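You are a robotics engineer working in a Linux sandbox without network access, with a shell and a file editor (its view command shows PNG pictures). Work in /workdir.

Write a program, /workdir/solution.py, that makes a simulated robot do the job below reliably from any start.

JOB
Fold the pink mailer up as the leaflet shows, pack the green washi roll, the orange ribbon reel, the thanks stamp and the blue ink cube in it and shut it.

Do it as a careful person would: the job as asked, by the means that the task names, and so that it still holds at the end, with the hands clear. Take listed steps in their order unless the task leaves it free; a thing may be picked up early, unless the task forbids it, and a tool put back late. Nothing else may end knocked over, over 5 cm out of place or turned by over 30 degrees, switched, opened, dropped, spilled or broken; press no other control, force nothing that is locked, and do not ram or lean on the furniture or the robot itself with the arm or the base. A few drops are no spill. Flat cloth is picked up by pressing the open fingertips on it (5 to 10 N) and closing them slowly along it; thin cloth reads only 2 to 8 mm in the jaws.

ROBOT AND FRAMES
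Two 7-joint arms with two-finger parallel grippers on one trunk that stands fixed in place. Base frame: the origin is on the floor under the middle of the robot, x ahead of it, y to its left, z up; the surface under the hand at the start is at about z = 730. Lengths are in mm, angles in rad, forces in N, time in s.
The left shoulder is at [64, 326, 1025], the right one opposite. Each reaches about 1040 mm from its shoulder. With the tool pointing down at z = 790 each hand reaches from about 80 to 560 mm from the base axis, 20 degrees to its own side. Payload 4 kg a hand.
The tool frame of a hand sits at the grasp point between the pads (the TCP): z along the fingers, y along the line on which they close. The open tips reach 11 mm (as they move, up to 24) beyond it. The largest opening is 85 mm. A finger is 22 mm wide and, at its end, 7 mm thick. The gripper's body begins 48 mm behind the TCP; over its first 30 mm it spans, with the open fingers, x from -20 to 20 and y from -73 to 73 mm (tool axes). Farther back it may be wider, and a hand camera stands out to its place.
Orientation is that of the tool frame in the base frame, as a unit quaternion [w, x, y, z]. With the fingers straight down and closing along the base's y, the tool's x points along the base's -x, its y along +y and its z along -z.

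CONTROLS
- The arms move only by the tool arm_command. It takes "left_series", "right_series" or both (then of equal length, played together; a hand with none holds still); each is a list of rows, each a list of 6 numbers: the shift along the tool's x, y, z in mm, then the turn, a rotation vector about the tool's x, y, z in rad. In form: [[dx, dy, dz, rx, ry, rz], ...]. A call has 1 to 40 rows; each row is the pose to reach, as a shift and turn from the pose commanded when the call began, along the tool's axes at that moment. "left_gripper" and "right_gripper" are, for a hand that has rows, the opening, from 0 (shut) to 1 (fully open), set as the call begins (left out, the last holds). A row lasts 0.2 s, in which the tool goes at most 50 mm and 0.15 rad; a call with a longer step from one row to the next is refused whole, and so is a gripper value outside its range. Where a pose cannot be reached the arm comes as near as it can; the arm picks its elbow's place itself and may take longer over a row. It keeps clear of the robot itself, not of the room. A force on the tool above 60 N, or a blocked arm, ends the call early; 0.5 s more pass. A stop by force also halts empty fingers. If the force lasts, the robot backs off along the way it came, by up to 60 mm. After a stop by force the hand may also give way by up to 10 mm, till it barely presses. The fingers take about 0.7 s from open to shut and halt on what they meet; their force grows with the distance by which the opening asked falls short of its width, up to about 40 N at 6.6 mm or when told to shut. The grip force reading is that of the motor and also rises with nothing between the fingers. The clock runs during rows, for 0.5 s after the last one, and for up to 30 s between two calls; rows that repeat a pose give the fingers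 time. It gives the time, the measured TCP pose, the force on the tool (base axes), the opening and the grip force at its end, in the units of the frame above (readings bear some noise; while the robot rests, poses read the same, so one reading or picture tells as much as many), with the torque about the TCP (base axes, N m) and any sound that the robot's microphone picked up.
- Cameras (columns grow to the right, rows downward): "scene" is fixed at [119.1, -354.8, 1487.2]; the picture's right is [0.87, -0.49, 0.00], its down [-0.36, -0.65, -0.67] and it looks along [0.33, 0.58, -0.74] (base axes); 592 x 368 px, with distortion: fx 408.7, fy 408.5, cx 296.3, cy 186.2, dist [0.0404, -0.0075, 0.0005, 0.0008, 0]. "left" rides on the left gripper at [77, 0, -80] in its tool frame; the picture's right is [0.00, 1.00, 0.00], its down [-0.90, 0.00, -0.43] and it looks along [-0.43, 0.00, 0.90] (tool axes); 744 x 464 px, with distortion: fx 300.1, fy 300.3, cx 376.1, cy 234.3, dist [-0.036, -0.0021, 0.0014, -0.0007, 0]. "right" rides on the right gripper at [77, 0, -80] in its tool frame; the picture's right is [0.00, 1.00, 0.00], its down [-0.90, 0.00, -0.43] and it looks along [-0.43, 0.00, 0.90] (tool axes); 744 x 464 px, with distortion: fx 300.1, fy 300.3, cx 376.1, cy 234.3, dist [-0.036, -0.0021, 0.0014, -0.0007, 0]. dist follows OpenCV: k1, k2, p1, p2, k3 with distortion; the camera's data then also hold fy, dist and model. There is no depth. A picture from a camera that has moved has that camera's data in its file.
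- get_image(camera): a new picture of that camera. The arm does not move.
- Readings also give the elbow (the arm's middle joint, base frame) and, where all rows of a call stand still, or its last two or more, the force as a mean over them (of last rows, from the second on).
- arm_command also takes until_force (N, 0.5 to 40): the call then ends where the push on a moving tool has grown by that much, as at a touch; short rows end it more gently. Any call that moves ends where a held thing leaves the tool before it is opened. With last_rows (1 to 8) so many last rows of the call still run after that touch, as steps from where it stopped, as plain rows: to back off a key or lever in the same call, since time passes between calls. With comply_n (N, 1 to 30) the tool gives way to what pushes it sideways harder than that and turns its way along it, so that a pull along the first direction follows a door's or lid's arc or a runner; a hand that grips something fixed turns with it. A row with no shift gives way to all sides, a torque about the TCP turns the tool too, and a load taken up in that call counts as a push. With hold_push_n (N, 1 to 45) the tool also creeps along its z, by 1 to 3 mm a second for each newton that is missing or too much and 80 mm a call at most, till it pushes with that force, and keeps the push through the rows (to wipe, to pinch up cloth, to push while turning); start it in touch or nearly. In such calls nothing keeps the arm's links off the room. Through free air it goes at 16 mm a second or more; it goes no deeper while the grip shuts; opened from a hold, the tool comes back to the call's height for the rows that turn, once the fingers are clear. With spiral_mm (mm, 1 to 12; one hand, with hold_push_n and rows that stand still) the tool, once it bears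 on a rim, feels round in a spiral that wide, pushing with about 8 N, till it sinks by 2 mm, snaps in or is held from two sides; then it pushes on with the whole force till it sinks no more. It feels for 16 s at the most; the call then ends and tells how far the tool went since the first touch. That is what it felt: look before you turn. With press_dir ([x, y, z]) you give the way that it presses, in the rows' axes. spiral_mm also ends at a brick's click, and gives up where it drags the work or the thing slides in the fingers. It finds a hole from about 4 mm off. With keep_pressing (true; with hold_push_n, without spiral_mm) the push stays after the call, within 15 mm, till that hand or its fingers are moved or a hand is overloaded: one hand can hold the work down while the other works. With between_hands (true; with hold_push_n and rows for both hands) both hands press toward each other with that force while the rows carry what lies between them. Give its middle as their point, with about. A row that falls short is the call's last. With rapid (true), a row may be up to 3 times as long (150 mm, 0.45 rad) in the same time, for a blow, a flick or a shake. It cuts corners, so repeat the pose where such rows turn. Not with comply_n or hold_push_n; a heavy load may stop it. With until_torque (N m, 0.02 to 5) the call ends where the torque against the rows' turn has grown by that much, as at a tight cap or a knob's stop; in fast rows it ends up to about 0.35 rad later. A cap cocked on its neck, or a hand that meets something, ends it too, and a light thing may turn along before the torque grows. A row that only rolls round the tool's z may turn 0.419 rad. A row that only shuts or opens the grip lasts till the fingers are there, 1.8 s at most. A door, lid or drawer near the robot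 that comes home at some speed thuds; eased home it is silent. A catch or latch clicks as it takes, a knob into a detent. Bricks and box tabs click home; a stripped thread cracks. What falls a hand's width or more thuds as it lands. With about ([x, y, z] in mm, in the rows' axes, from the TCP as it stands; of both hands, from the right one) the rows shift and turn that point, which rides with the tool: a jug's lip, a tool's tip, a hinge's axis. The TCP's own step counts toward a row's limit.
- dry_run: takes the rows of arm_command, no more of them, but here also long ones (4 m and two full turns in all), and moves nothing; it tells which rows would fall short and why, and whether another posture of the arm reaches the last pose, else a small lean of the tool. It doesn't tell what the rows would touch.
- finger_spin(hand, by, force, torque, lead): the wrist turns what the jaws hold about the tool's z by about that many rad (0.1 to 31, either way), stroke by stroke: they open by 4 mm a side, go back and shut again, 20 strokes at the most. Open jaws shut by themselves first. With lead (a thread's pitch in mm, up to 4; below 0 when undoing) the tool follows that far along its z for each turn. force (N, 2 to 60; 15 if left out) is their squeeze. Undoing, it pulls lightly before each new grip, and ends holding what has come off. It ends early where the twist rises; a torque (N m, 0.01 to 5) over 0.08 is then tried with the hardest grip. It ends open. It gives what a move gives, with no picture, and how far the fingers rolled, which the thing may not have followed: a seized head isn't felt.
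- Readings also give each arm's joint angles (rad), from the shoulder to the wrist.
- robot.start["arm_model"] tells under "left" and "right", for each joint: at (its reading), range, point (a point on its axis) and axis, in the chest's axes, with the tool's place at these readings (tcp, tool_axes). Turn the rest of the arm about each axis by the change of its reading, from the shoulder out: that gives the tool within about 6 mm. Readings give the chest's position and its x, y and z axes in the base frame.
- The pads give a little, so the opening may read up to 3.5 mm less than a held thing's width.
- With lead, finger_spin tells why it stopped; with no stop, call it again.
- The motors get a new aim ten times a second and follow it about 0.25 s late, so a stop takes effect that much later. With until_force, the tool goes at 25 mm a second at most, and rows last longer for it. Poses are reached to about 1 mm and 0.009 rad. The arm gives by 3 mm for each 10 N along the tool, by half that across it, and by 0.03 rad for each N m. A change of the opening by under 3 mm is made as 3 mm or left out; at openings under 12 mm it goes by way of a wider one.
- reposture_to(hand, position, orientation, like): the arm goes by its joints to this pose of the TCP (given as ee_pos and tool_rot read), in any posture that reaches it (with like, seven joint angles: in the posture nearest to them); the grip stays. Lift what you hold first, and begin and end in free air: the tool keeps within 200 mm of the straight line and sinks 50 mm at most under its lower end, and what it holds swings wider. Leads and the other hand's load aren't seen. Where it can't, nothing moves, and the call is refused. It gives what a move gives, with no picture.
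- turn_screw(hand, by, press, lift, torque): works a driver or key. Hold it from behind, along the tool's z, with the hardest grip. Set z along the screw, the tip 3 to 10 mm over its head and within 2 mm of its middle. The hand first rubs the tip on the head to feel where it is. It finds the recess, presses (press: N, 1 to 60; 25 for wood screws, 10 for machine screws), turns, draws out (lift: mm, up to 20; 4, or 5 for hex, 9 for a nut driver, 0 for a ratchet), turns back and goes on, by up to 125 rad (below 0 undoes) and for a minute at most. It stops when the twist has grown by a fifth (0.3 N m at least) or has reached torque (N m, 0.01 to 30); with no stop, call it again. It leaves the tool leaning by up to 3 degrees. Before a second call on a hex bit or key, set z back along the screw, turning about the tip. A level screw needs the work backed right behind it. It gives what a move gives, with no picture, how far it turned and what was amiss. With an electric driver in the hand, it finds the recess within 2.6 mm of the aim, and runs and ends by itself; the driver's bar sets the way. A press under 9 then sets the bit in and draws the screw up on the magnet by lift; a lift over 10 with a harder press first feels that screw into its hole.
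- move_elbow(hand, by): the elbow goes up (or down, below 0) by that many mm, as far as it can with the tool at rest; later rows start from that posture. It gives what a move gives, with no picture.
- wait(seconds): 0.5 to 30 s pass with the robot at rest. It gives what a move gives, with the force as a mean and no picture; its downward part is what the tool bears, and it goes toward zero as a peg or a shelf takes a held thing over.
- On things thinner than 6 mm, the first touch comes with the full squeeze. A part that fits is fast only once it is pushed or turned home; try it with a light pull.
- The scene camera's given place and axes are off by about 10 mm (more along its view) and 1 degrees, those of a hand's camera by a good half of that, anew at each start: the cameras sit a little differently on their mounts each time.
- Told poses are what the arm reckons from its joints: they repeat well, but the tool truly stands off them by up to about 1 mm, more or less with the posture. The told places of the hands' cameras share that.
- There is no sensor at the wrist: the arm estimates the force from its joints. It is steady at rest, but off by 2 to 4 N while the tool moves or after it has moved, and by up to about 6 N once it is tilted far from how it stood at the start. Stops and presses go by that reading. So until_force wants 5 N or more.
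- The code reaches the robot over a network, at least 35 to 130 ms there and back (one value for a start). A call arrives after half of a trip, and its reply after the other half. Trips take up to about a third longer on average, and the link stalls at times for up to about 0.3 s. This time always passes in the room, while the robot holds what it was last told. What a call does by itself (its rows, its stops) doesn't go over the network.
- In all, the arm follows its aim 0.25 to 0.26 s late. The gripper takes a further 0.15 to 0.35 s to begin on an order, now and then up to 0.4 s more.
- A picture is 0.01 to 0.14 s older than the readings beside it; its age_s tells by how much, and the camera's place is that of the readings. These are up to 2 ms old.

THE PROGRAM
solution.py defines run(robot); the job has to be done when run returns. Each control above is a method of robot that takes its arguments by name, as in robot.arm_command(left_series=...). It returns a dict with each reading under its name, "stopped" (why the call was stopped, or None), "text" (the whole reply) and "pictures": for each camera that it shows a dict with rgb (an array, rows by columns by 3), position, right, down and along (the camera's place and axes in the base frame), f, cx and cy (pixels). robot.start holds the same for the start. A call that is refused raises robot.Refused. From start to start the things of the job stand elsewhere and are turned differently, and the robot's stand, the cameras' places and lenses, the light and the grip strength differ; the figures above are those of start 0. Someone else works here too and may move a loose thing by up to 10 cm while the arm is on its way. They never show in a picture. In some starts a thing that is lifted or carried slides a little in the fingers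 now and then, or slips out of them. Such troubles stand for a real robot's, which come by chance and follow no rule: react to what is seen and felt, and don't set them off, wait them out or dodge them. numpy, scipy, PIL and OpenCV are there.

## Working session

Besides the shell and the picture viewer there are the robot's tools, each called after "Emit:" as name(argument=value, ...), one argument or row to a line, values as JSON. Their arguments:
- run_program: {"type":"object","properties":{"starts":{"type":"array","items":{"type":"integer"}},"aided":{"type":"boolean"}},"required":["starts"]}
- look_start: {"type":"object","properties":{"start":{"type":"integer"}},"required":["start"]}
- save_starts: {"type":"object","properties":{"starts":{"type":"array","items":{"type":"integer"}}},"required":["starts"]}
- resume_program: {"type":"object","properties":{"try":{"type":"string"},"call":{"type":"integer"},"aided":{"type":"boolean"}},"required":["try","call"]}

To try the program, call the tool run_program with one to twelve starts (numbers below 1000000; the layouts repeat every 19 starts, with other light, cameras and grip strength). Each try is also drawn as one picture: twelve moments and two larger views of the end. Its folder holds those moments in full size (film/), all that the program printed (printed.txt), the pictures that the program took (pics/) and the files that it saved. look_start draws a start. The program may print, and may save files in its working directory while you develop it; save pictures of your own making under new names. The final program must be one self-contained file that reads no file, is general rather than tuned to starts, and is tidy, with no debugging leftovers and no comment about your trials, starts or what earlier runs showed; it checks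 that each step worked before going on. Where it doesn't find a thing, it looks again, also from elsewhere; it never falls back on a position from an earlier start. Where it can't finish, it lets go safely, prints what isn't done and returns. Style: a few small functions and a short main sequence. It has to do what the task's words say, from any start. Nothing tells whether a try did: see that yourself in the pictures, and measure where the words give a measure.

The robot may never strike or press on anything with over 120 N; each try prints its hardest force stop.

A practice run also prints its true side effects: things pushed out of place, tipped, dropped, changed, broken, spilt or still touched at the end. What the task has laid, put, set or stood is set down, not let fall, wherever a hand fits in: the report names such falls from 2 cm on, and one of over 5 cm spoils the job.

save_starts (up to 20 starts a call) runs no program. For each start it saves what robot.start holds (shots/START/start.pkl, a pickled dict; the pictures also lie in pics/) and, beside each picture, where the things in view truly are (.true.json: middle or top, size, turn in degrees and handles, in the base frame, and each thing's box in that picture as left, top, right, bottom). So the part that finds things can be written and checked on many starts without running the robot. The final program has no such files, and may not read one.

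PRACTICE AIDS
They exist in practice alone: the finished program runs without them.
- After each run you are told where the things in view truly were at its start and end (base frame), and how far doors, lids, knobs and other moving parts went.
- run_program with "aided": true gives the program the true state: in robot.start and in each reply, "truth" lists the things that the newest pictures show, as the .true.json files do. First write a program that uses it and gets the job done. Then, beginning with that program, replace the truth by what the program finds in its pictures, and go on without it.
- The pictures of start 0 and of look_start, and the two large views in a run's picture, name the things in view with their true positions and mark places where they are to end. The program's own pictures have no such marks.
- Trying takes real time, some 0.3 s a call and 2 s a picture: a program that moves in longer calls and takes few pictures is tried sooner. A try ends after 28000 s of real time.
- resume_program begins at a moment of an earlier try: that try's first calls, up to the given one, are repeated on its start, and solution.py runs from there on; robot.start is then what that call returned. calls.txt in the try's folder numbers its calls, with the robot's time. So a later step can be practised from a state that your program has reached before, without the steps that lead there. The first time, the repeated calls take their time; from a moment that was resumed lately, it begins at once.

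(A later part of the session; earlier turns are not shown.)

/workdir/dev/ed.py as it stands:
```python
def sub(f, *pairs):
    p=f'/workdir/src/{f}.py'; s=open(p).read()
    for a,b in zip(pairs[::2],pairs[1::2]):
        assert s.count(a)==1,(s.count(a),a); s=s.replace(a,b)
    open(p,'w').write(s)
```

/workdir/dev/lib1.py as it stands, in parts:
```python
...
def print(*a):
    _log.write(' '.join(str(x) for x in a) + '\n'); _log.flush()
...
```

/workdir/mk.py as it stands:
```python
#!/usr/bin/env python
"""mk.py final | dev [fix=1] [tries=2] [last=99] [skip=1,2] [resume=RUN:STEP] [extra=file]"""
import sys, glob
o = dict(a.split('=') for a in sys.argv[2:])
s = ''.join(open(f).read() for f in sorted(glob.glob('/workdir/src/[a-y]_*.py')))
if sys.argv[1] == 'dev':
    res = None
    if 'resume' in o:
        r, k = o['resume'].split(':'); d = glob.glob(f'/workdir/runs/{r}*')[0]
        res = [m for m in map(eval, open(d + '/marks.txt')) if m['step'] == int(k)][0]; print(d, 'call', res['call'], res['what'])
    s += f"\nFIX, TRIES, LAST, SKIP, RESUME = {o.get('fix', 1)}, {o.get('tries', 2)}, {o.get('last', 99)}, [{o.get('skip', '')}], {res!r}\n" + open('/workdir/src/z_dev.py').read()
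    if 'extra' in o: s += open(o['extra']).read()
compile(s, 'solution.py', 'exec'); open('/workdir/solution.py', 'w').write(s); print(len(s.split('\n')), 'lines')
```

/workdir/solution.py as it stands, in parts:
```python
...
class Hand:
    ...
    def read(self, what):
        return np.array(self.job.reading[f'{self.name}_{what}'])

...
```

Emit:
run_program(
  starts=[409,411,417,222,329,440,441,442],
  aided=true,
)

```text
start 409: the program ran to its end; ended at 165 s after 80 calls; force stops 0; side effects: none; picture: runs/069_start409/film.png
truly, at the start (base frame, mm): pink mailer middle [436.0, 158.0, 731.0], turned -109.0 degrees; green washi roll middle [335.0, -298.0, 743.0], turned -175.0 degrees; pink mailer inside top [440.0, 157.0, 733.0], turned -109.0 degrees; orange ribbon reel middle [412.0, -191.0, 743.0], turned -15.0 degrees; thanks stamp middle [421.0, -291.0, 743.0], turned 11.0 degrees; blue ink cube middle [327.0, -198.0, 743.0], turned -1.0 degrees; teal t-shirt middle [638.0, -399.0, 763.0], its own corners (two of the hem, then the upper outer ends) [[559.0, -347.0, 732.0], [734.0, -326.0, 735.0], [705.0, -395.0, 731.0], [617.0, -403.0, 731.0]], the middle of its top edge [702.0, -416.0, 732.0], 18% lying open; pink mailer back wall middle [527.0, 127.0, 731.0], turned to -0.0 degrees (shut 90.0, open 0.0); pink mailer right outer wall middle [394.0, 35.0, 731.0], turned to 0.0 degrees (shut 90.0, open 0.0); pink mailer right back ear middle [485.0, 10.0, 731.0], turned to 0.0 degrees (shut 90.0, open 0.0); pink mailer right wall top middle [382.0, 2.0, 731.0], turned to 0.0 degrees (shut 90.0, open 0.0); pink mailer front wall middle [346.0, 189.0, 731.0], turned to 0.0 degrees (shut 90.0, open 0.0); pink mailer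 right front ear middle [307.0, 72.0, 731.0], turned to -0.0 degrees (shut 90.0, open 0.0); pink mailer right inner wall middle [371.0, -30.0, 731.0], turned to 0.0 degrees (shut 90.0, open 0.0); pink mailer lid middle [615.0, 96.0, 731.0], turned to -0.0 degrees (shut 90.0, open 0.0); pink mailer left outer wall middle [479.0, 281.0, 731.0], turned to 0.0 degrees (shut 90.0, open 0.0)
truly, at the end (base frame, mm): pink mailer middle [437.0, 158.0, 731.0], turned -109.0 degrees; green washi roll middle [414.0, 178.0, 742.0], turned -174.0 degrees; pink mailer inside top [440.0, 157.0, 733.0], turned -109.0 degrees; orange ribbon reel middle [472.0, 155.0, 742.0], turned -14.0 degrees; thanks stamp middle [469.0, 95.0, 742.0], turned 0.0 degrees; blue ink cube middle [411.0, 106.0, 742.0], turned 0.0 degrees; pink mailer right inner wall middle [371.0, -30.0, 732.0], turned to -0.0 degrees (shut 90.0, open 0.0); pink mailer right wall top middle [382.0, 3.0, 732.0], turned to -0.0 degrees (shut 90.0, open 0.0); pink mailer right outer wall middle [394.0, 35.0, 732.0], turned to 0.0 degrees (shut 90.0, open 0.0); pink mailer right back ear middle [485.0, 10.0, 732.0], turned to 0.0 degrees (shut 90.0, open 0.0); pink mailer left front ear middle [388.0, 306.0, 732.0], turned to 0.0 degrees (shut 90.0, open 0.0); pink mailer right front ear middle [307.0, 73.0, 732.0], turned to 0.0 degrees (shut 90.0, open 0.0); pink mailer left outer wall middle [479.0, 281.0, 731.0], turned to 0.0 degrees (shut 90.0, open 0.0); pink mailer left wall top middle [491.0, 314.0, 732.0], turned to -0.0 degrees (shut 90.0, open 0.0); pink mailer left inner wall middle [502.0, 346.0, 732.0], turned to -0.0 degrees (shut 90.0, open 0.0); pink mailer right lid wing middle [580.0, -9.0, 731.0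], turned to 0.0 degrees (shut 90.0, open 0.0)
truly, parts that move: pink mailer back wall turns from 90 (shut) to 0 (open) degrees: -0 at the start, -0 to -0 on the way, 0 at the end; pink mailer right outer wall turns from 90 (shut) to 0 (open) degrees: 0 at the start, 0 to 0 on the way, 0 at the end; pink mailer right back ear turns from 90 (shut) to 0 (open) degrees: 0 at the start, 0 to 0 on the way, 0 at the end; pink mailer right wall top turns from 90 (shut) to 0 (open) degrees: 0 at the start, 0 to 0 on the way, -0 at the end; pink mailer front wall turns from 90 (shut) to 0 (open) degrees: 0 at the start, 0 to 0 on the way, 0 at the end; pink mailer right front ear turns from 90 (shut) to 0 (open) degrees: -0 at the start, -0 to -0 on the way, 0 at the end; pink mailer right inner wall turns from 90 (shut) to 0 (open) degrees: 0 at the start, 0 to 0 on the way, -0 at the end; pink mailer lid turns from 90 (shut) to 0 (open) degrees: -0 at the start, -0 to -0 on the way, -0 at the end
END

start 411: the program ran to its end; ended at 143 s after 80 calls; force stops 0; side effects: none; picture: runs/069_start411/film.png
truly, at the start (base frame, mm): pink mailer middle [400.0, 142.0, 731.0], turned -58.0 degrees; green washi roll middle [327.0, -138.0, 743.0], turned 90.0 degrees; pink mailer inside top [403.0, 144.0, 733.0], turned -58.0 degrees; orange ribbon reel middle [426.0, -225.0, 743.0], turned -110.0 degrees; thanks stamp middle [326.0, -224.0, 743.0], turned -84.0 degrees; blue ink cube middle [427.0, -139.0, 743.0], turned -96.0 degrees; teal t-shirt middle [588.0, -399.0, 763.0], its own corners (two of the hem, then the upper outer ends) [[509.0, -347.0, 732.0], [684.0, -326.0, 735.0], [655.0, -395.0, 731.0], [567.0, -403.0, 731.0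]], the middle of its top edge [652.0, -416.0, 732.0], 18% lying open; pink mailer back wall middle [481.0, 192.0, 731.0], turned to -0.0 degrees (shut 90.0, open 0.0); pink mailer lid middle [561.0, 242.0, 731.0], turned to -0.0 degrees (shut 90.0, open 0.0); pink mailer right back ear middle [545.0, 86.0, 731.0], turned to 0.0 degrees (shut 90.0, open 0.0); pink mailer right lid wing middle [620.0, 148.0, 731.0], turned to 0.0 degrees (shut 90.0, open 0.0); pink mailer left back ear middle [415.0, 297.0, 731.0], turned to 0.0 degrees (shut 90.0, open 0.0); pink mailer right outer wall middle [468.0, 32.0, 731.0], turned to 0.0 degrees (shut 90.0, open 0.0); pink mailer left lid wing middle [504.0, 336.0, 731.0], turned to 0.0 degrees (shut 90.0, open 0.0); pink mailer tuck flap middle [638.0, 289.0, 731.0], turned to -0.0 degrees (shut 90.0, open 0.0); bamboo tray middle [377.0, -182.0, 737.0], turned -90.0 degrees
truly, at the end (base frame, mm): pink mailer middle [400.0, 142.0, 731.0], turned -58.0 degrees; green washi roll middle [412.0, 180.0, 742.0], turned 95.0 degrees; pink mailer inside top [403.0, 144.0, 733.0], turned -58.0 degrees; orange ribbon reel middle [472.0, 154.0, 742.0], turned -110.0 degrees; thanks stamp middle [473.0, 95.0, 742.0], turned 0.0 degrees; blue ink cube middle [412.0, 106.0, 742.0], turned -90.0 degrees; pink mailer right front ear middle [384.0, -12.0, 732.0], turned to 0.0 degrees (shut 90.0, open 0.0); pink mailer right wall top middle [486.0, 2.0, 732.0], turned to -0.0 degrees (shut 90.0, open 0.0); pink mailer right outer wall middle [468.0, 32.0, 732.0], turned to 0.0 degrees (shut 90.0, open 0.0); pink mailer right inner wall middle [504.0, -27.0, 732.0], turned to -0.0 degrees (shut 90.0, open 0.0); pink mailer left back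 ear middle [415.0, 297.0, 732.0], turned to 0.0 degrees (shut 90.0, open 0.0); bamboo tray middle [377.0, -182.0, 737.0], turned -90.0 degrees; pink mailer front wall middle [319.0, 92.0, 732.0], turned to 0.0 degrees (shut 90.0, open 0.0); pink mailer left outer wall middle [332.0, 253.0, 732.0], turned to 0.0 degrees (shut 90.0, open 0.0); pink mailer left wall top middle [313.0, 283.0, 732.0], turned to -0.0 degrees (shut 90.0, open 0.0); pink mailer left lid wing middle [504.0, 336.0, 731.0], turned to 0.0 degrees (shut 90.0, open 0.0)
truly, parts that move: pink mailer back wall turns from 90 (shut) to 0 (open) degrees: -0 at the start, -0 to -0 on the way, 0 at the end; pink mailer lid turns from 90 (shut) to 0 (open) degrees: -0 at the start, -0 to -0 on the way, 0 at the end; pink mailer right back ear turns from 90 (shut) to 0 (open) degrees: 0 at the start, 0 to 0 on the way, 0 at the end; pink mailer right lid wing turns from 90 (shut) to 0 (open) degrees: 0 at the start, 0 to 0 on the way, 0 at the end; pink mailer left back ear turns from 90 (shut) to 0 (open) degrees: 0 at the start, 0 to 0 on the way, 0 at the end; pink mailer right outer wall turns from 90 (shut) to 0 (open) degrees: 0 at the start, 0 to 0 on the way, 0 at the end; pink mailer left lid wing turns from 90 (shut) to 0 (open) degrees: 0 at the start, 0 to 0 on the way, 0 at the end; pink mailer tuck flap turns from 90 (shut) to 0 (open) degrees: -0 at the start, -0 to -0 on the way, -0 at the end
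END

start 417: the program ran to its end; ended at 150 s after 80 calls; force stops 0; side effects: none; picture: runs/069_start417/film.png
truly, at the start (base frame, mm): pink mailer middle [418.0, 205.0, 731.0], turned -121.0 degrees; green washi roll middle [334.0, -98.0, 743.0], turned 85.0 degrees; pink mailer inside top [421.0, 203.0, 733.0], turned -121.0 degrees; orange ribbon reel middle [427.0, -192.0, 743.0], turned -115.0 degrees; thanks stamp middle [327.0, -183.0, 743.0], turned -89.0 degrees; blue ink cube middle [434.0, -106.0, 743.0], turned -101.0 degrees; teal t-shirt middle [588.0, -350.0, 763.0], its own corners (two of the hem, then the upper outer ends) [[509.0, -297.0, 732.0], [684.0, -277.0, 735.0], [655.0, -345.0, 731.0], [566.0, -353.0, 731.0]], the middle of its top edge [652.0, -367.0, 732.0], 18% lying open; bamboo tray middle [380.0, -145.0, 737.0], turned -95.0 degrees; pink mailer right lid wing middle [524.0, 12.0, 731.0], turned to 0.0 degrees (shut 90.0, open 0.0); pink mailer left back ear middle [562.0, 262.0, 731.0], turned to 0.0 degrees (shut 90.0, open 0.0); pink mailer back wall middle [500.0, 155.0, 731.0], turned to -0.0 degrees (shut 90.0, open 0.0); pink mailer left outer wall middle [485.0, 316.0, 731.0], turned to 0.0 degrees (shut 90.0, open 0.0); pink mailer left wall top middle [503.0, 346.0, 731.0], turned to 0.0 degrees (shut 90.0, open 0.0); pink mailer left inner wall middle [521.0, 375.0, 731.0], turned to 0.0 degrees (shut 90.0, open 0.0); pink mailer left front ear middle [401.0, 359.0, 731.0], turned to -0.0 degrees (shut 90.0, open 0.0); pink mailer left lid wing middle [638.0, 201.0, 731.0], turned to 0.0 degrees (shut 90.0, open 0.0)
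truly, at the end (base frame, mm): pink mailer middle [418.0, 205.0, 731.0], turned -121.0 degrees; green washi roll middle [413.0, 180.0, 742.0], turned 82.0 degrees; pink mailer inside top [421.0, 203.0, 733.0], turned -121.0 degrees; orange ribbon reel middle [471.0, 156.0, 742.0], turned -115.0 degrees; thanks stamp middle [471.0, 97.0, 742.0], turned 0.0 degrees; blue ink cube middle [412.0, 106.0, 742.0], turned -90.0 degrees; pink mailer right back ear middle [435.0, 50.0, 732.0], turned to 0.0 degrees (shut 90.0, open 0.0); bamboo tray middle [380.0, -145.0, 737.0], turned -95.0 degrees; pink mailer right inner wall middle [315.0, 34.0, 732.0], turned to -0.0 degrees (shut 90.0, open 0.0); pink mailer right wall top middle [333.0, 63.0, 732.0], turned to -0.0 degrees (shut 90.0, open 0.0); pink mailer right lid wing middle [524.0, 12.0, 732.0], turned to 0.0 degrees (shut 90.0, open 0.0); pink mailer right outer wall middle [351.0, 93.0, 732.0], turned to 0.0 degrees (shut 90.0, open 0.0); pink mailer left front ear middle [401.0, 359.0, 732.0], turned to -0.0 degrees (shut 90.0, open 0.0); pink mailer left outer wall middle [485.0, 316.0, 732.0], turned to 0.0 degrees (shut 90.0, open 0.0); pink mailer front wall middle [336.0, 254.0, 732.0], turned to 0.0 degrees (shut 90.0, open 0.0); pink mailer left wall top middle [503.0, 346.0, 732.0], turned to -0.0 degrees (shut 90.0, open 0.0)
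truly, parts that move: pink mailer right lid wing turns from 90 (shut) to 0 (open) degrees: 0 at the start, 0 to 0 on the way, 0 at the end; pink mailer left back ear turns from 90 (shut) to 0 (open) degrees: 0 at the start, 0 to 0 on the way, 0 at the end; pink mailer back wall turns from 90 (shut) to 0 (open) degrees: -0 at the start, -0 to -0 on the way, -0 at the end; pink mailer left outer wall turns from 90 (shut) to 0 (open) degrees: 0 at the start, 0 to 0 on the way, 0 at the end; pink mailer left wall top turns from 90 (shut) to 0 (open) degrees: 0 at the start, 0 to 0 on the way, -0 at the end; pink mailer left inner wall turns from 90 (shut) to 0 (open) degrees: 0 at the start, 0 to 0 on the way, -0 at the end; pink mailer left front ear turns from 90 (shut) to 0 (open) degrees: -0 at the start, -0 to -0 on the way, -0 at the end; pink mailer left lid wing turns from 90 (shut) to 0 (open) degrees: 0 at the start, 0 to 0 on the way, 0 at the end
END

start 222: the program ran to its end; ended at 149 s after 80 calls; force stops 0; side effects: none; picture: runs/069_start222/film.png
truly, at the start (base frame, mm): pink mailer middle [391.0, 138.0, 731.0], turned -119.0 degrees; green washi roll middle [327.0, -165.0, 743.0], turned 93.0 degrees; pink mailer inside top [395.0, 136.0, 733.0], turned -119.0 degrees; orange ribbon reel middle [431.0, -246.0, 743.0], turned -107.0 degrees; thanks stamp middle [331.0, -251.0, 743.0], turned -81.0 degrees; blue ink cube middle [427.0, -160.0, 743.0], turned -93.0 degrees; pink mailer lid middle [557.0, 46.0, 731.0], turned to -0.0 degrees (shut 90.0, open 0.0); pink mailer back wall middle [475.0, 92.0, 731.0], turned to -0.0 degrees (shut 90.0, open 0.0); pink mailer left lid wing middle [612.0, 141.0, 731.0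], turned to 0.0 degrees (shut 90.0, open 0.0); pink mailer left back ear middle [534.0, 200.0, 731.0], turned to 0.0 degrees (shut 90.0, open 0.0); pink mailer tuck flap middle [635.0, 1.0, 731.0], turned to -0.0 degrees (shut 90.0, open 0.0); pink mailer right lid wing middle [504.0, -51.0, 731.0], turned to 0.0 degrees (shut 90.0, open 0.0); pink mailer right back ear middle [413.0, -16.0, 731.0], turned to 0.0 degrees (shut 90.0, open 0.0); box leaflet middle [812.0, 93.0, 863.0], turned -90.0 degrees; pink mailer left outer wall middle [455.0, 252.0, 731.0], turned to 0.0 degrees (shut 90.0, open 0.0); bamboo tray middle [379.0, -205.0, 737.0], turned -87.0 degrees
truly, at the end (base frame, mm): pink mailer middle [391.0, 139.0, 731.0], turned -119.0 degrees; green washi roll middle [412.0, 180.0, 742.0], turned 90.0 degrees; pink mailer inside top [395.0, 137.0, 733.0], turned -119.0 degrees; orange ribbon reel middle [469.0, 157.0, 742.0], turned -107.0 degrees; thanks stamp middle [469.0, 97.0, 742.0], turned 0.0 degrees; blue ink cube middle [411.0, 105.0, 742.0], turned -90.0 degrees; pink mailer right back ear middle [413.0, -15.0, 732.0], turned to 0.0 degrees (shut 90.0, open 0.0); pink mailer right outer wall middle [328.0, 25.0, 732.0], turned to 0.0 degrees (shut 90.0, open 0.0); pink mailer right wall top middle [311.0, -5.0, 732.0], turned to -0.0 degrees (shut 90.0, open 0.0); pink mailer right lid wing middle [504.0, -51.0, 732.0], turned to -0.0 degrees (shut 90.0, open 0.0); pink mailer right inner wall middle [294.0, -35.0, 732.0], turned to -0.0 degrees (shut 90.0, open 0.0); pink mailer back wall middle [475.0, 92.0, 731.0], turned to -0.0 degrees (shut 90.0, open 0.0); pink mailer left front ear middle [370.0, 292.0, 732.0], turned to 0.0 degrees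 (shut 90.0, open 0.0); pink mailer left wall top middle [472.0, 282.0, 732.0], turned to -0.0 degrees (shut 90.0, open 0.0); pink mailer left outer wall middle [455.0, 252.0, 732.0], turned to 0.0 degrees (shut 90.0, open 0.0); pink mailer left inner wall middle [489.0, 312.0, 732.0], turned to -0.0 degrees (shut 90.0, open 0.0)
truly, parts that move: pink mailer lid turns from 90 (shut) to 0 (open) degrees: -0 at the start, -0 to -0 on the way, 0 at the end; pink mailer back wall turns from 90 (shut) to 0 (open) degrees: -0 at the start, -0 to -0 on the way, -0 at the end; pink mailer left lid wing turns from 90 (shut) to 0 (open) degrees: 0 at the start, 0 to 0 on the way, 0 at the end; pink mailer left back ear turns from 90 (shut) to 0 (open) degrees: 0 at the start, 0 to 0 on the way, 0 at the end; pink mailer tuck flap turns from 90 (shut) to 0 (open) degrees: -0 at the start, -0 to -0 on the way, -0 at the end; pink mailer right lid wing turns from 90 (shut) to 0 (open) degrees: 0 at the start, 0 to 0 on the way, -0 at the end; pink mailer right back ear turns from 90 (shut) to 0 (open) degrees: 0 at the start, 0 to 0 on the way, 0 at the end; pink mailer left outer wall turns from 90 (shut) to 0 (open) degrees: 0 at the start, 0 to 0 on the way, 0 at the end
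END

start 329: the program ran to its end; ended at 152 s after 80 calls; force stops 0; side effects: none; picture: runs/069_start329/film.png
truly, at the start (base frame, mm): pink mailer middle [405.0, 230.0, 731.0], turned -84.0 degrees; green washi roll middle [380.0, -218.0, 743.0], turned -92.0 degrees; pink mailer inside top [409.0, 230.0, 733.0], turned -84.0 degrees; orange ribbon reel middle [283.0, -128.0, 743.0], turned 68.0 degrees; thanks stamp middle [383.0, -132.0, 743.0], turned 94.0 degrees; blue ink cube middle [280.0, -214.0, 743.0], turned 82.0 degrees; teal t-shirt middle [588.0, -250.0, 763.0], its own corners (two of the hem, then the upper outer ends) [[509.0, -197.0, 732.0], [684.0, -177.0, 735.0], [655.0, -245.0, 731.0], [566.0, -253.0, 731.0]], the middle of its top edge [652.0, -267.0, 732.0], 18% lying open; pink mailer back wall middle [500.0, 240.0, 731.0], turned to -0.0 degrees (shut 90.0, open 0.0); pink mailer lid middle [594.0, 250.0, 731.0], turned to -0.0 degrees (shut 90.0, open 0.0); pink mailer left back ear middle [486.0, 363.0, 731.0], turned to 0.0 degrees (shut 90.0, open 0.0); pink mailer right back ear middle [512.0, 117.0, 731.0], turned to 0.0 degrees (shut 90.0, open 0.0); pink mailer left outer wall middle [391.0, 359.0, 731.0], turned to 0.0 degrees (shut 90.0, open 0.0); pink mailer left lid wing middle [583.0, 360.0, 731.0], turned to 0.0 degrees (shut 90.0, open 0.0); pink mailer right outer wall middle [419.0, 100.0, 731.0], turned to 0.0 degrees (shut 90.0, open 0.0); pink mailer right lid wing middle [607.0, 141.0, 731.0], turned to 0.0 degrees (shut 90.0, open 0.0); pink mailer left wall top middle [387.0, 394.0, 731.0], turned to 0.0 degrees (shut 90.0, open 0.0)
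truly, at the end (base frame, mm): pink mailer middle [405.0, 230.0, 731.0], turned -84.0 degrees; green washi roll middle [413.0, 180.0, 742.0], turned -94.0 degrees; pink mailer inside top [409.0, 230.0, 733.0], turned -84.0 degrees; orange ribbon reel middle [470.0, 155.0, 742.0], turned 98.0 degrees; thanks stamp middle [470.0, 95.0, 742.0], turned 180.0 degrees; blue ink cube middle [411.0, 107.0, 742.0], turned 90.0 degrees; pink mailer right inner wall middle [427.0, 32.0, 732.0], turned to -0.0 degrees (shut 90.0, open 0.0); pink mailer right wall top middle [423.0, 66.0, 732.0], turned to 0.1 degrees (shut 90.0, open 0.0); pink mailer right outer wall middle [420.0, 101.0, 731.0], turned to -0.0 degrees (shut 90.0, open 0.0); pink mailer left outer wall middle [391.0, 359.0, 732.0], turned to 0.0 degrees (shut 90.0, open 0.0); pink mailer right front ear middle [325.0, 97.0, 732.0], turned to 0.0 degrees (shut 90.0, open 0.0); bamboo tray middle [331.0, -173.0, 737.0], turned 88.0 degrees; pink mailer left wall top middle [387.0, 394.0, 732.0], turned to -0.0 degrees (shut 90.0, open 0.0); pink mailer left back ear middle [486.0, 363.0, 732.0], turned to 0.0 degrees (shut 90.0, open 0.0); pink mailer left front ear middle [298.0, 342.0, 732.0], turned to 0.0 degrees (shut 90.0, open 0.0); pink mailer back wall middle [501.0, 240.0, 732.0], turned to 0.0 degrees (shut 90.0, open 0.0)
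truly, parts that move: pink mailer back wall turns from 90 (shut) to 0 (open) degrees: -0 at the start, -0 to -0 on the way, 0 at the end; pink mailer lid turns from 90 (shut) to 0 (open) degrees: -0 at the start, -0 to -0 on the way, -0 at the end; pink mailer left back ear turns from 90 (shut) to 0 (open) degrees: 0 at the start, 0 to 0 on the way, 0 at the end; pink mailer right back ear turns from 90 (shut) to 0 (open) degrees: 0 at the start, 0 to 0 on the way, -0 at the end; pink mailer left outer wall turns from 90 (shut) to 0 (open) degrees: 0 at the start, 0 to 0 on the way, 0 at the end; pink mailer left lid wing turns from 90 (shut) to 0 (open) degrees: 0 at the start, 0 to 0 on the way, -0 at the end; pink mailer right outer wall turns from 90 (shut) to 0 (open) degrees: 0 at the start, 0 to 0 on the way, -0 at the end; pink mailer right lid wing turns from 90 (shut) to 0 (open) degrees: 0 at the start, 0 to 0 on the way, 0 at the end
END

start 440: the program ran to its end; ended at 139 s after 80 calls; force stops 0; side effects: none; picture: runs/069_start440/film.png
truly, at the start (base frame, mm): pink mailer middle [415.0, 193.0, 731.0], turned -75.0 degrees; green washi roll middle [344.0, -119.0, 743.0], turned 104.0 degrees; pink mailer inside top [419.0, 194.0, 733.0], turned -75.0 degrees; orange ribbon reel middle [461.0, -179.0, 743.0], turned -96.0 degrees; thanks stamp middle [364.0, -202.0, 743.0], turned -70.0 degrees; blue ink cube middle [441.0, -95.0, 743.0], turned -82.0 degrees; bamboo tray middle [402.0, -149.0, 737.0], turned -76.0 degrees; teal t-shirt middle [638.0, -349.0, 763.0], its own corners (two of the hem, then the upper outer ends) [[559.0, -297.0, 732.0], [734.0, -276.0, 735.0], [705.0, -345.0, 731.0], [617.0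, -353.0, 731.0]], the middle of its top edge [702.0, -366.0, 732.0], 18% lying open; pink mailer right outer wall middle [450.0, 67.0, 731.0], turned to 0.0 degrees (shut 90.0, open 0.0); pink mailer back wall middle [507.0, 218.0, 731.0], turned to -0.0 degrees (shut 90.0, open 0.0); pink mailer right wall top middle [459.0, 34.0, 731.0], turned to 0.0 degrees (shut 90.0, open 0.0); pink mailer right back ear middle [539.0, 98.0, 731.0], turned to 0.0 degrees (shut 90.0, open 0.0); pink mailer front wall middle [323.0, 167.0, 731.0], turned to 0.0 degrees (shut 90.0, open 0.0); pink mailer right front ear middle [357.0, 48.0, 731.0], turned to -0.0 degrees (shut 90.0, open 0.0); pink mailer right inner wall middle [468.0, 1.0, 731.0], turned to 0.0 degrees (shut 90.0, open 0.0); pink mailer left outer wall middle [381.0, 318.0, 731.0], turned to 0.0 degrees (shut 90.0, open 0.0)
truly, at the end (base frame, mm): pink mailer middle [415.0, 193.0, 731.0], turned -75.0 degrees; green washi roll middle [413.0, 179.0, 742.0], turned 107.0 degrees; pink mailer inside top [419.0, 194.0, 733.0], turned -75.0 degrees; orange ribbon reel middle [471.0, 156.0, 742.0], turned -97.0 degrees; thanks stamp middle [471.0, 96.0, 742.0], turned 0.0 degrees; blue ink cube middle [412.0, 106.0, 742.0], turned -89.0 degrees; pink mailer right inner wall middle [468.0, 1.0, 732.0], turned to -0.0 degrees (shut 90.0, open 0.0); pink mailer right wall top middle [459.0, 34.0, 732.0], turned to 0.0 degrees (shut 90.0, open 0.0); pink mailer right front ear middle [357.0, 48.0, 732.0], turned to 0.0 degrees (shut 90.0, open 0.0); bamboo tray middle [402.0, -149.0, 737.0], turned -76.0 degrees; pink mailer right outer wall middle [450.0, 67.0, 732.0], turned to 0.0 degrees (shut 90.0, open 0.0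); pink mailer left outer wall middle [381.0, 318.0, 732.0], turned to 0.0 degrees (shut 90.0, open 0.0); pink mailer left wall top middle [371.0, 352.0, 732.0], turned to -0.0 degrees (shut 90.0, open 0.0); pink mailer left back ear middle [473.0, 337.0, 732.0], turned to 0.0 degrees (shut 90.0, open 0.0); pink mailer left inner wall middle [362.0, 385.0, 732.0], turned to -0.0 degrees (shut 90.0, open 0.0); pink mailer left front ear middle [291.0, 287.0, 732.0], turned to -0.0 degrees (shut 90.0, open 0.0)
truly, parts that move: pink mailer right outer wall turns from 90 (shut) to 0 (open) degrees: 0 at the start, 0 to 0 on the way, 0 at the end; pink mailer back wall turns from 90 (shut) to 0 (open) degrees: -0 at the start, -0 to -0 on the way, 0 at the end; pink mailer right wall top turns from 90 (shut) to 0 (open) degrees: 0 at the start, 0 to 0 on the way, 0 at the end; pink mailer right back ear turns from 90 (shut) to 0 (open) degrees: 0 at the start, 0 to 0 on the way, 0 at the end; pink mailer front wall turns from 90 (shut) to 0 (open) degrees: 0 at the start, 0 to 0 on the way, 0 at the end; pink mailer right front ear turns from 90 (shut) to 0 (open) degrees: -0 at the start, -0 to -0 on the way, 0 at the end; pink mailer right inner wall turns from 90 (shut) to 0 (open) degrees: 0 at the start, 0 to 0 on the way, -0 at the end; pink mailer left outer wall turns from 90 (shut) to 0 (open) degrees: 0 at the start, 0 to 0 on the way, 0 at the end
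END

start 441: the program ran to its end; ended at 148 s after 80 calls; force stops 0; side effects: none; picture: runs/069_start441/film.png
truly, at the start (base frame, mm): pink mailer middle [439.0, 279.0, 731.0], turned -102.0 degrees; green washi roll middle [504.0, -35.0, 743.0], turned 84.0 degrees; pink mailer inside top [443.0, 279.0, 733.0], turned -102.0 degrees; orange ribbon reel middle [596.0, -131.0, 743.0], turned -116.0 degrees; thanks stamp middle [496.0, -121.0, 743.0], turned -89.0 degrees; blue ink cube middle [604.0, -45.0, 743.0], turned -102.0 degrees; bamboo tray middle [550.0, -83.0, 737.0], turned -96.0 degrees; pink mailer back wall middle [532.0, 260.0, 731.0], turned to -0.0 degrees (shut 90.0, open 0.0); teal t-shirt middle [638.0, -300.0, 763.0], its own corners (two of the hem, then the upper outer ends) [[559.0, -247.0, 732.0], [734.0, -227.0, 735.0], [705.0, -295.0, 731.0], [616.0, -303.0, 731.0]], the middle of its top edge [702.0, -317.0, 732.0], 18% lying open; pink mailer left outer wall middle [465.0, 407.0, 731.0], turned to 0.0 degrees (shut 90.0, open 0.0); pink mailer front wall middle [345.0, 299.0, 731.0], turned to 0.0 degrees (shut 90.0, open 0.0); pink mailer left back ear middle [556.0, 381.0, 731.0], turned to 0.0 degrees (shut 90.0, open 0.0); pink mailer left wall top middle [472.0, 441.0, 731.0], turned to 0.0 degrees (shut 90.0, open 0.0); pink mailer left front ear middle [372.0, 420.0, 731.0], turned to -0.0 degrees (shut 90.0, open 0.0); pink mailer right outer wall middle [412.0, 152.0, 731.0], turned to 0.0 degrees (shut 90.0, open 0.0); pink mailer right back ear middle [506.0, 139.0, 731.0], turned to 0.0 degrees (shut 90.0, open 0.0)
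truly, at the end (base frame, mm): pink mailer middle [439.0, 280.0, 731.0], turned -102.0 degrees; green washi roll middle [412.0, 180.0, 742.0], turned 85.0 degrees; pink mailer inside top [443.0, 279.0, 733.0], turned -102.0 degrees; orange ribbon reel middle [470.0, 156.0, 742.0], turned -116.0 degrees; thanks stamp middle [469.0, 96.0, 742.0], turned 0.0 degrees; blue ink cube middle [411.0, 107.0, 742.0], turned -90.0 degrees; pink mailer right inner wall middle [398.0, 85.0, 732.0], turned to 0.0 degrees (shut 90.0, open 0.0); bamboo tray middle [550.0, -83.0, 737.0], turned -96.0 degrees; pink mailer right wall top middle [405.0, 118.0, 731.0], turned to -0.0 degrees (shut 90.0, open 0.0); pink mailer front wall middle [345.0, 299.0, 732.0], turned to 0.0 degrees (shut 90.0, open 0.0); pink mailer left outer wall middle [465.0, 407.0, 732.0], turned to 0.0 degrees (shut 90.0, open 0.0); pink mailer left front ear middle [372.0, 420.0, 732.0], turned to -0.0 degrees (shut 90.0, open 0.0); pink mailer right outer wall middle [412.0, 152.0, 731.0], turned to -0.0 degrees (shut 90.0, open 0.0); pink mailer back wall middle [532.0, 260.0, 732.0], turned to 0.0 degrees (shut 90.0, open 0.0); pink mailer right back ear middle [506.0, 139.0, 731.0], turned to -0.0 degrees (shut 90.0, open 0.0); pink mailer left wall top middle [472.0, 441.0, 732.0], turned to -0.0 degrees (shut 90.0, open 0.0)
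truly, parts that move: pink mailer back wall turns from 90 (shut) to 0 (open) degrees: -0 at the start, -0 to -0 on the way, 0 at the end; pink mailer left outer wall turns from 90 (shut) to 0 (open) degrees: 0 at the start, 0 to 0 on the way, 0 at the end; pink mailer front wall turns from 90 (shut) to 0 (open) degrees: 0 at the start, 0 to 0 on the way, 0 at the end; pink mailer left back ear turns from 90 (shut) to 0 (open) degrees: 0 at the start, 0 to 0 on the way, 0 at the end; pink mailer left wall top turns from 90 (shut) to 0 (open) degrees: 0 at the start, 0 to 0 on the way, -0 at the end; pink mailer left front ear turns from 90 (shut) to 0 (open) degrees: -0 at the start, -0 to -0 on the way, -0 at the end; pink mailer right outer wall turns from 90 (shut) to 0 (open) degrees: 0 at the start, 0 to 0 on the way, -0 at the end; pink mailer right back ear turns from 90 (shut) to 0 (open) degrees: 0 at the start, 0 to 0 on the way, -0 at the end
END

start 442: the program ran to its end; ended at 148 s after 82 calls; force stops 0; side effects: none; picture: runs/069_start442/film.png
truly, at the start (base frame, mm): pink mailer middle [460.0, 176.0, 731.0], turned -98.0 degrees; green washi roll middle [417.0, -289.0, 743.0], turned -179.0 degrees; pink mailer inside top [464.0, 175.0, 733.0], turned -98.0 degrees; orange ribbon reel middle [500.0, -187.0, 743.0], turned -19.0 degrees; thanks stamp middle [503.0, -287.0, 743.0], turned 7.0 degrees; blue ink cube middle [414.0, -189.0, 743.0], turned -5.0 degrees; teal t-shirt middle [688.0, -349.0, 763.0], its own corners (two of the hem, then the upper outer ends) [[609.0, -297.0, 732.0], [784.0, -276.0, 735.0], [755.0, -345.0, 731.0], [667.0, -353.0, 731.0]], the middle of its top edge [752.0, -366.0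, 732.0], 18% lying open; bamboo tray middle [458.0, -238.0, 737.0], turned 1.0 degrees; pink mailer back wall middle [555.0, 163.0, 731.0], turned to -0.0 degrees (shut 90.0, open 0.0); pink mailer left back ear middle [570.0, 286.0, 731.0], turned to 0.0 degrees (shut 90.0, open 0.0); pink mailer right back ear middle [538.0, 41.0, 731.0], turned to 0.0 degrees (shut 90.0, open 0.0); pink mailer lid middle [648.0, 151.0, 731.0], turned to -0.0 degrees (shut 90.0, open 0.0); pink mailer left outer wall middle [477.0, 305.0, 731.0], turned to 0.0 degrees (shut 90.0, open 0.0); pink mailer right outer wall middle [443.0, 47.0, 731.0], turned to 0.0 degrees (shut 90.0, open 0.0); pink mailer front wall middle [366.0, 188.0, 731.0], turned to 0.0 degrees (shut 90.0, open 0.0); pink mailer left wall top middle [482.0, 339.0, 731.0], turned to 0.0 degrees (shut 90.0, open 0.0)
truly, at the end (base frame, mm): pink mailer middle [460.0, 176.0, 731.0], turned -98.0 degrees; green washi roll middle [414.0, 179.0, 742.0], turned -179.0 degrees; pink mailer inside top [464.0, 176.0, 733.0], turned -98.0 degrees; orange ribbon reel middle [472.0, 156.0, 742.0], turned -19.0 degrees; thanks stamp middle [470.0, 96.0, 742.0], turned 0.0 degrees; blue ink cube middle [412.0, 107.0, 742.0], turned -1.0 degrees; pink mailer right inner wall middle [434.0, -21.0, 732.0], turned to -0.0 degrees (shut 90.0, open 0.0); pink mailer right wall top middle [439.0, 13.0, 732.0], turned to -0.0 degrees (shut 90.0, open 0.0); pink mailer right outer wall middle [443.0, 47.0, 732.0], turned to 0.0 degrees (shut 90.0, open 0.0); pink mailer right front ear middle [351.0, 66.0, 732.0], turned to 0.0 degrees (shut 90.0, open 0.0); pink mailer left front ear middle [383.0, 311.0, 732.0], turned to 0.0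 degrees (shut 90.0, open 0.0); pink mailer right back ear middle [538.0, 41.0, 732.0], turned to 0.0 degrees (shut 90.0, open 0.0); pink mailer left outer wall middle [478.0, 305.0, 732.0], turned to 0.0 degrees (shut 90.0, open 0.0); pink mailer left wall top middle [482.0, 339.0, 732.0], turned to -0.0 degrees (shut 90.0, open 0.0); pink mailer left inner wall middle [487.0, 373.0, 732.0], turned to -0.0 degrees (shut 90.0, open 0.0); pink mailer front wall middle [366.0, 189.0, 732.0], turned to 0.0 degrees (shut 90.0, open 0.0)
truly, parts that move: pink mailer back wall turns from 90 (shut) to 0 (open) degrees: -0 at the start, -0 to -0 on the way, 0 at the end; pink mailer left back ear turns from 90 (shut) to 0 (open) degrees: 0 at the start, 0 to 0 on the way, 0 at the end; pink mailer right back ear turns from 90 (shut) to 0 (open) degrees: 0 at the start, 0 to 0 on the way, 0 at the end; pink mailer lid turns from 90 (shut) to 0 (open) degrees: -0 at the start, -0 to -0 on the way, -0 at the end; pink mailer left outer wall turns from 90 (shut) to 0 (open) degrees: 0 at the start, 0 to 0 on the way, 0 at the end; pink mailer right outer wall turns from 90 (shut) to 0 (open) degrees: 0 at the start, 0 to 0 on the way, 0 at the end; pink mailer front wall turns from 90 (shut) to 0 (open) degrees: 0 at the start, 0 to 0 on the way, 0 at the end; pink mailer left wall top turns from 90 (shut) to 0 (open) degrees: 0 at the start, 0 to 0 on the way, -0 at the end
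END
```

```bash
cd /workdir && ./mk.py final && python -m pyflakes solution.py 2>&1 | head; awk '{ if (length($0)>130) c++; if (length($0)>m) m=length($0)} END {print c, m}' solution.py; grep -n "open(\|pickle\|truth\|print(" solution.py; python - <<'E'
import ast,re
src=open('/workdir/solution.py').read(); t=ast.parse(src)
names=[n.name for n in ast.walk(t) if isinstance(n,(ast.FunctionDef,ast.ClassDef))]
print([n for n in names if len(re.findall(r'\b'+n+r'\b',src))<2])
print(sorted([(n.end_lineno-n.lineno+1,n.name) for n in ast.walk(t) if isinstance(n,ast.FunctionDef)])[-8:])
E
```

```text
1113 lines
python3.13: No module named pyflakes
18 144
1109:            print('Not done:', '; '.join(what for what, *_ in STEPS[number:]))
1110:            print('Not packed:', ', '.join(thing.name for thing in job.unpacked) or 'nothing')
1112:    print('The mailer is folded, packed and shut.')
['run', '__call__', 'local']
[(20, 'survey'), (21, 'crease_wing'), (21, 'send'), (23, 'die_cut'), (23, 'refine'), (24, 'edges'), (24, 'lift_back'), (31, 'tuck_in')]
```

```bash
cd /workdir && python - <<'E'
import sys; sys.path.insert(0,'dev')
from ed import sub
sub('a_geom','''
    def local(self, point):
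        return (point - self.origin) @ self.turn
''','')
sub('z_dev',"_f = lambda v:","Frame.local = lambda self, point: (point - self.origin) @ self.turn\n_f = lambda v:")
E
./mk.py final && rm -rf tmp/src070 && cp -r src tmp/src070; sed -n 76,100p solution.py
```

```text
1110 lines
        place = self.origin + self.turn @ point
        tool = axes([0, 0, 0, heading + self.yaw, *(self.turn[:2, :2] @ lean)]) @ rot(Y, -pitch)
        return pose_of(place - tool @ [*corner, TIP - shortening(width)], tool, heading + self.yaw)

    def touch(self, point, push, heading, lean):
        """The pose in which the shut fingertips, pushing that way, just reach the point."""
        across, along, _ = np.abs(push @ axes([0, 0, 0, heading, *lean]))
        return self(point - push * (11 * across + 6.5 * along), heading, lean)

    def tilted(self, pose, u, z, deg):
        """The pose tilted toward the lid about the line along v through u, z."""
        turn, pivot = rot(self.turn @ Y, deg), self.origin + self.turn @ [u, 0, z]
        return pose_of(pivot + turn @ (tcp(pose) - pivot), turn @ axes(pose), pose[3])


def die_cut():
    """The blank's panels: name -> parent, a point on the crease, the crease's axis, outline."""
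    def whole(half):
        return half + [(u, -v) for u, v in half[::-1]]

    panels = {'base': (None, None, None, whole([(-64, 98), (64, 98)])),
              'front': ('base', (-64, 0), Y, whole([(-126.8, 95), (-64, 95)])),
              'back': ('base', (64, 0), -Y, whole([(64, 95), (127.5, 95)])),
              'lid': ('back', (127, 0), -Y, whole([(127, 88), (252, 88)])),
              'tuck': ('lid', (252, 0), -Y, whole([(252, 83), (291, 82.5), (302, 77), (308, 65)]))}
```

Emit:
run_program(
  starts=[1000,1001,1002,1003,1004,1005,1006,1007,1008,1009],
)

```text
start 1000: the program ran to its end; ended at 629 s after 346 calls; force stops 0; side effects: none; picture: runs/070_start1000/film.png
truly, at the start (base frame, mm): pink mailer middle [400.0, 142.0, 731.0], turned -58.0 degrees; green washi roll middle [327.0, -139.0, 743.0], turned 90.0 degrees; pink mailer inside top [403.0, 144.0, 733.0], turned -58.0 degrees; orange ribbon reel middle [426.0, -225.0, 743.0], turned -110.0 degrees; thanks stamp middle [326.0, -225.0, 743.0], turned -84.0 degrees; blue ink cube middle [427.0, -139.0, 743.0], turned -96.0 degrees; teal t-shirt middle [588.0, -400.0, 763.0], its own corners (two of the hem, then the upper outer ends) [[509.0, -347.0, 732.0], [684.0, -327.0, 735.0], [655.0, -395.0, 731.0], [566.0, -403.0, 731.0]], the middle of its top edge [652.0, -417.0, 732.0], 18% lying open; pink mailer lid middle [561.0, 241.0, 731.0], turned to -0.0 degrees (shut 90.0, open 0.0); pink mailer back wall middle [481.0, 192.0, 731.0], turned to -0.0 degrees (shut 90.0, open 0.0); pink mailer right lid wing middle [620.0, 148.0, 731.0], turned to 0.0 degrees (shut 90.0, open 0.0); pink mailer right back ear middle [545.0, 86.0, 731.0], turned to 0.0 degrees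 (shut 90.0, open 0.0); pink mailer tuck flap middle [638.0, 289.0, 731.0], turned to -0.0 degrees (shut 90.0, open 0.0); pink mailer left lid wing middle [504.0, 336.0, 731.0], turned to 0.0 degrees (shut 90.0, open 0.0); pink mailer left back ear middle [415.0, 297.0, 731.0], turned to 0.0 degrees (shut 90.0, open 0.0); pink mailer right outer wall middle [468.0, 31.0, 731.0], turned to 0.0 degrees (shut 90.0, open 0.0); bamboo tray middle [377.0, -182.0, 737.0], turned -90.0 degrees
truly, at the end (base frame, mm): pink mailer left wall top middle [454.0, 291.0, 795.0], turned to 90.2 degrees (shut 90.0, open 0.0); pink mailer left outer wall middle [454.0, 295.0, 763.0], turned to 89.6 degrees (shut 90.0, open 0.0); pink mailer left lid wing middle [454.0, 282.0, 769.0], turned to 93.2 degrees (shut 90.0, open 0.0); pink mailer left inner wall middle [454.0, 288.0, 763.0], turned to 89.1 degrees (shut 90.0, open 0.0); pink mailer right wall top middle [454.0, 101.0, 795.0], turned to 87.6 degrees (shut 90.0, open 0.0); pink mailer lid middle [454.0, 196.0, 792.0], turned to 91.0 degrees (shut 90.0, open 0.0); pink mailer right lid wing middle [454.0, 111.0, 769.0], turned to 93.1 degrees (shut 90.0, open 0.0); pink mailer right outer wall middle [454.0, 98.0, 763.0], turned to 89.6 degrees (shut 90.0, open 0.0); pink mailer right inner wall middle [454.0, 105.0, 764.0], turned to 91.8 degrees (shut 90.0, open 0.0); pink mailer front wall middle [389.0, 196.0, 763.0], turned to 89.2 degrees (shut 90.0, open 0.0); pink mailer tuck flap middle [392.0, 196.0, 762.0], turned to 88.6 degrees (shut 90.0, open 0.0); pink mailer back wall middle [517.0, 196.0, 763.0], turned to 91.1 degrees (shut 90.0, open 0.0); bamboo tray middle [376.0, -185.0, 737.0], turned -91.0 degrees
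truly, parts that move: pink mailer lid turns from 90 (shut) to 0 (open) degrees: -0 at the start, -0 to 91 on the way, 91 at the end; pink mailer back wall turns from 90 (shut) to 0 (open) degrees: -0 at the start, -0.1 to 91.2 on the way, 91.1 at the end; pink mailer right lid wing turns from 90 (shut) to 0 (open) degrees: 0 at the start, 0 to 172 on the way, 93.1 at the end; pink mailer right back ear turns from 90 (shut) to 0 (open) degrees: 0 at the start, -1.2 to 136.4 on the way, 89.6 at the end; pink mailer tuck flap turns from 90 (shut) to 0 (open) degrees: -0 at the start, -0 to 118.3 on the way, 88.6 at the end; pink mailer left lid wing turns from 90 (shut) to 0 (open) degrees: 0 at the start, -0.3 to 172 on the way, 93.2 at the end; pink mailer left back ear turns from 90 (shut) to 0 (open) degrees: 0 at the start, -1.2 to 137.1 on the way, 89.6 at the end; pink mailer right outer wall turns from 90 (shut) to 0 (open) degrees: 0 at the start, 0 to 90.5 on the way, 89.6 at the end
The mailer is folded, packed and shut.

start 1001: the program ran to its end; ended at 732 s after 393 calls; force stops 2, the hardest at 60 N; side effects: none; picture: runs/070_start1001/film.png
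truly, at the start (base frame, mm): pink mailer middle [391.0, 138.0, 731.0], turned -119.0 degrees; green washi roll middle [327.0, -165.0, 743.0], turned 93.0 degrees; pink mailer inside top [395.0, 136.0, 733.0], turned -119.0 degrees; orange ribbon reel middle [431.0, -246.0, 743.0], turned -107.0 degrees; thanks stamp middle [331.0, -251.0, 743.0], turned -81.0 degrees; blue ink cube middle [427.0, -160.0, 743.0], turned -93.0 degrees; pink mailer back wall middle [475.0, 92.0, 731.0], turned to -0.0 degrees (shut 90.0, open 0.0); teal t-shirt middle [588.0, -399.0, 763.0], its own corners (two of the hem, then the upper outer ends) [[509.0, -347.0, 732.0], [684.0, -326.0, 735.0], [655.0, -395.0, 731.0], [567.0, -403.0, 731.0]], the middle of its top edge [652.0, -416.0, 732.0], 18% lying open; bamboo tray middle [379.0, -205.0, 737.0], turned -87.0 degrees; pink mailer right back ear middle [413.0, -16.0, 731.0], turned to 0.0 degrees (shut 90.0, open 0.0); pink mailer lid middle [557.0, 46.0, 731.0], turned to -0.0 degrees (shut 90.0, open 0.0); pink mailer left back ear middle [534.0, 200.0, 731.0], turned to 0.0 degrees (shut 90.0, open 0.0); pink mailer right outer wall middle [328.0, 25.0, 731.0], turned to 0.0 degrees (shut 90.0, open 0.0); pink mailer left outer wall middle [455.0, 252.0, 731.0], turned to 0.0 degrees (shut 90.0, open 0.0); pink mailer right lid wing middle [504.0, -51.0, 731.0], turned to 0.0 degrees (shut 90.0, open 0.0); pink mailer front wall middle [308.0, 185.0, 731.0], turned to 0.0 degrees (shut 90.0, open 0.0)
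truly, at the end (base frame, mm): pink mailer left wall top middle [451.0, 295.0, 795.0], turned to 89.4 degrees (shut 90.0, open 0.0); pink mailer left outer wall middle [451.0, 299.0, 763.0], turned to 89.6 degrees (shut 90.0, open 0.0); pink mailer left lid wing middle [451.0, 286.0, 769.0], turned to 94.2 degrees (shut 90.0, open 0.0); pink mailer left inner wall middle [451.0, 292.0, 764.0], turned to 89.9 degrees (shut 90.0, open 0.0); pink mailer right wall top middle [454.0, 105.0, 795.0], turned to 86.8 degrees (shut 90.0, open 0.0); pink mailer lid middle [453.0, 200.0, 792.0], turned to 90.9 degrees (shut 90.0, open 0.0); pink mailer right outer wall middle [454.0, 102.0, 763.0], turned to 89.6 degrees (shut 90.0, open 0.0); pink mailer right lid wing middle [454.0, 115.0, 769.0], turned to 95.0 degrees (shut 90.0, open 0.0); pink mailer right inner wall middle [454.0, 109.0, 764.0], turned to 92.5 degrees (shut 90.0, open 0.0); pink mailer front wall middle [388.0, 199.0, 763.0], turned to 89.2 degrees (shut 90.0, open 0.0); pink mailer tuck flap middle [391.0, 199.0, 762.0], turned to 88.7 degrees (shut 90.0, open 0.0); pink mailer back wall middle [516.0, 201.0, 763.0], turned to 91.2 degrees (shut 90.0, open 0.0); bamboo tray middle [379.0, -205.0, 737.0], turned -87.0 degrees
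truly, parts that move: pink mailer back wall turns from 90 (shut) to 0 (open) degrees: -0 at the start, -0.1 to 91.2 on the way, 91.2 at the end; pink mailer right back ear turns from 90 (shut) to 0 (open) degrees: 0 at the start, -1.4 to 136.4 on the way, 89.6 at the end; pink mailer lid turns from 90 (shut) to 0 (open) degrees: -0 at the start, -0.9 to 90.9 on the way, 90.9 at the end; pink mailer left back ear turns from 90 (shut) to 0 (open) degrees: 0 at the start, -1.4 to 136.3 on the way, 89.6 at the end; pink mailer right outer wall turns from 90 (shut) to 0 (open) degrees: 0 at the start, -0.1 to 90.5 on the way, 89.6 at the end; pink mailer left outer wall turns from 90 (shut) to 0 (open) degrees: 0 at the start, 0 to 90.4 on the way, 89.6 at the end; pink mailer right lid wing turns from 90 (shut) to 0 (open) degrees: 0 at the start, 0 to 172 on the way, 95 at the end; pink mailer front wall turns from 90 (shut) to 0 (open) degrees: 0 at the start, 0 to 129 on the way, 89.2 at the end
The mailer is folded, packed and shut.

start 1002: the program ran to its end; ended at 662 s after 382 calls; force stops 0; side effects: none; picture: runs/070_start1002/film.png
truly, at the start (base frame, mm): pink mailer middle [355.0, 267.0, 731.0], turned -81.0 degrees; green washi roll middle [432.0, -180.0, 743.0], turned -162.0 degrees; pink mailer inside top [359.0, 268.0, 733.0], turned -81.0 degrees; orange ribbon reel middle [482.0, -58.0, 743.0], turned -2.0 degrees; thanks stamp middle [514.0, -153.0, 743.0], turned 24.0 degrees; blue ink cube middle [400.0, -85.0, 743.0], turned 12.0 degrees; bamboo tray middle [457.0, -119.0, 737.0], turned 18.0 degrees; pink mailer back wall middle [450.0, 282.0, 731.0], turned to -0.0 degrees (shut 90.0, open 0.0); pink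 mailer lid middle [542.0, 296.0, 731.0], turned to 0.0 degrees (shut 90.0, open 0.0); pink mailer right back ear middle [468.0, 159.0, 731.0], turned to 0.0 degrees (shut 90.0, open 0.0); pink mailer right lid wing middle [561.0, 187.0, 731.0], turned to 0.0 degrees (shut 90.0, open 0.0); pink mailer right outer wall middle [375.0, 139.0, 731.0], turned to 0.0 degrees (shut 90.0, open 0.0); pink mailer tuck flap middle [632.0, 310.0, 731.0], turned to -0.0 degrees (shut 90.0, open 0.0); pink mailer left lid wing middle [527.0, 406.0, 731.0], turned to 0.0 degrees (shut 90.0, open 0.0); pink mailer left back ear middle [429.0, 404.0, 731.0], turned to 0.0 degrees (shut 90.0, open 0.0); pink mailer right wall top middle [381.0, 104.0, 731.0], turned to 0.0 degrees (shut 90.0, open 0.0)
truly, at the end (base frame, mm): pink mailer middle [465.0, 199.0, 731.0], turned -90.0 degrees; green washi roll middle [440.0, 248.0, 742.0], turned -163.0 degrees; pink mailer inside top [469.0, 199.0, 733.0], turned -90.0 degrees; orange ribbon reel middle [493.0, 223.0, 742.0], turned -2.0 degrees; thanks stamp middle [480.0, 161.0, 742.0], turned -1.0 degrees; blue ink cube middle [434.0, 177.0, 742.0], turned 0.0 degrees; pink mailer right lid wing middle [528.0, 88.0, 858.0], turned to 0.4 degrees (shut 90.0, open 0.0); pink mailer left lid wing middle [529.0, 309.0, 858.0], turned to 0.4 degrees (shut 90.0, open 0.0); pink mailer tuck flap middle [527.0, 198.0, 947.0], turned to 1.1 degrees (shut 90.0, open 0.0); pink mailer right wall top middle [464.0, 103.0, 795.0], turned to 90.1 degrees (shut 90.0, open 0.0); pink mailer left wall top middle [465.0, 294.0, 795.0], turned to 89.5 degrees (shut 90.0, open 0.0); pink mailer lid middle [529.0, 198.0, 857.0], turned to 1.3 degrees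 (shut 90.0, open 0.0); pink mailer right outer wall middle [464.0, 100.0, 763.0], turned to 89.6 degrees (shut 90.0, open 0.0); pink mailer right inner wall middle [464.0, 107.0, 763.0], turned to 89.3 degrees (shut 90.0, open 0.0); pink mailer left outer wall middle [465.0, 297.0, 763.0], turned to 89.6 degrees (shut 90.0, open 0.0); pink mailer left inner wall middle [465.0, 290.0, 764.0], turned to 89.9 degrees (shut 90.0, open 0.0)
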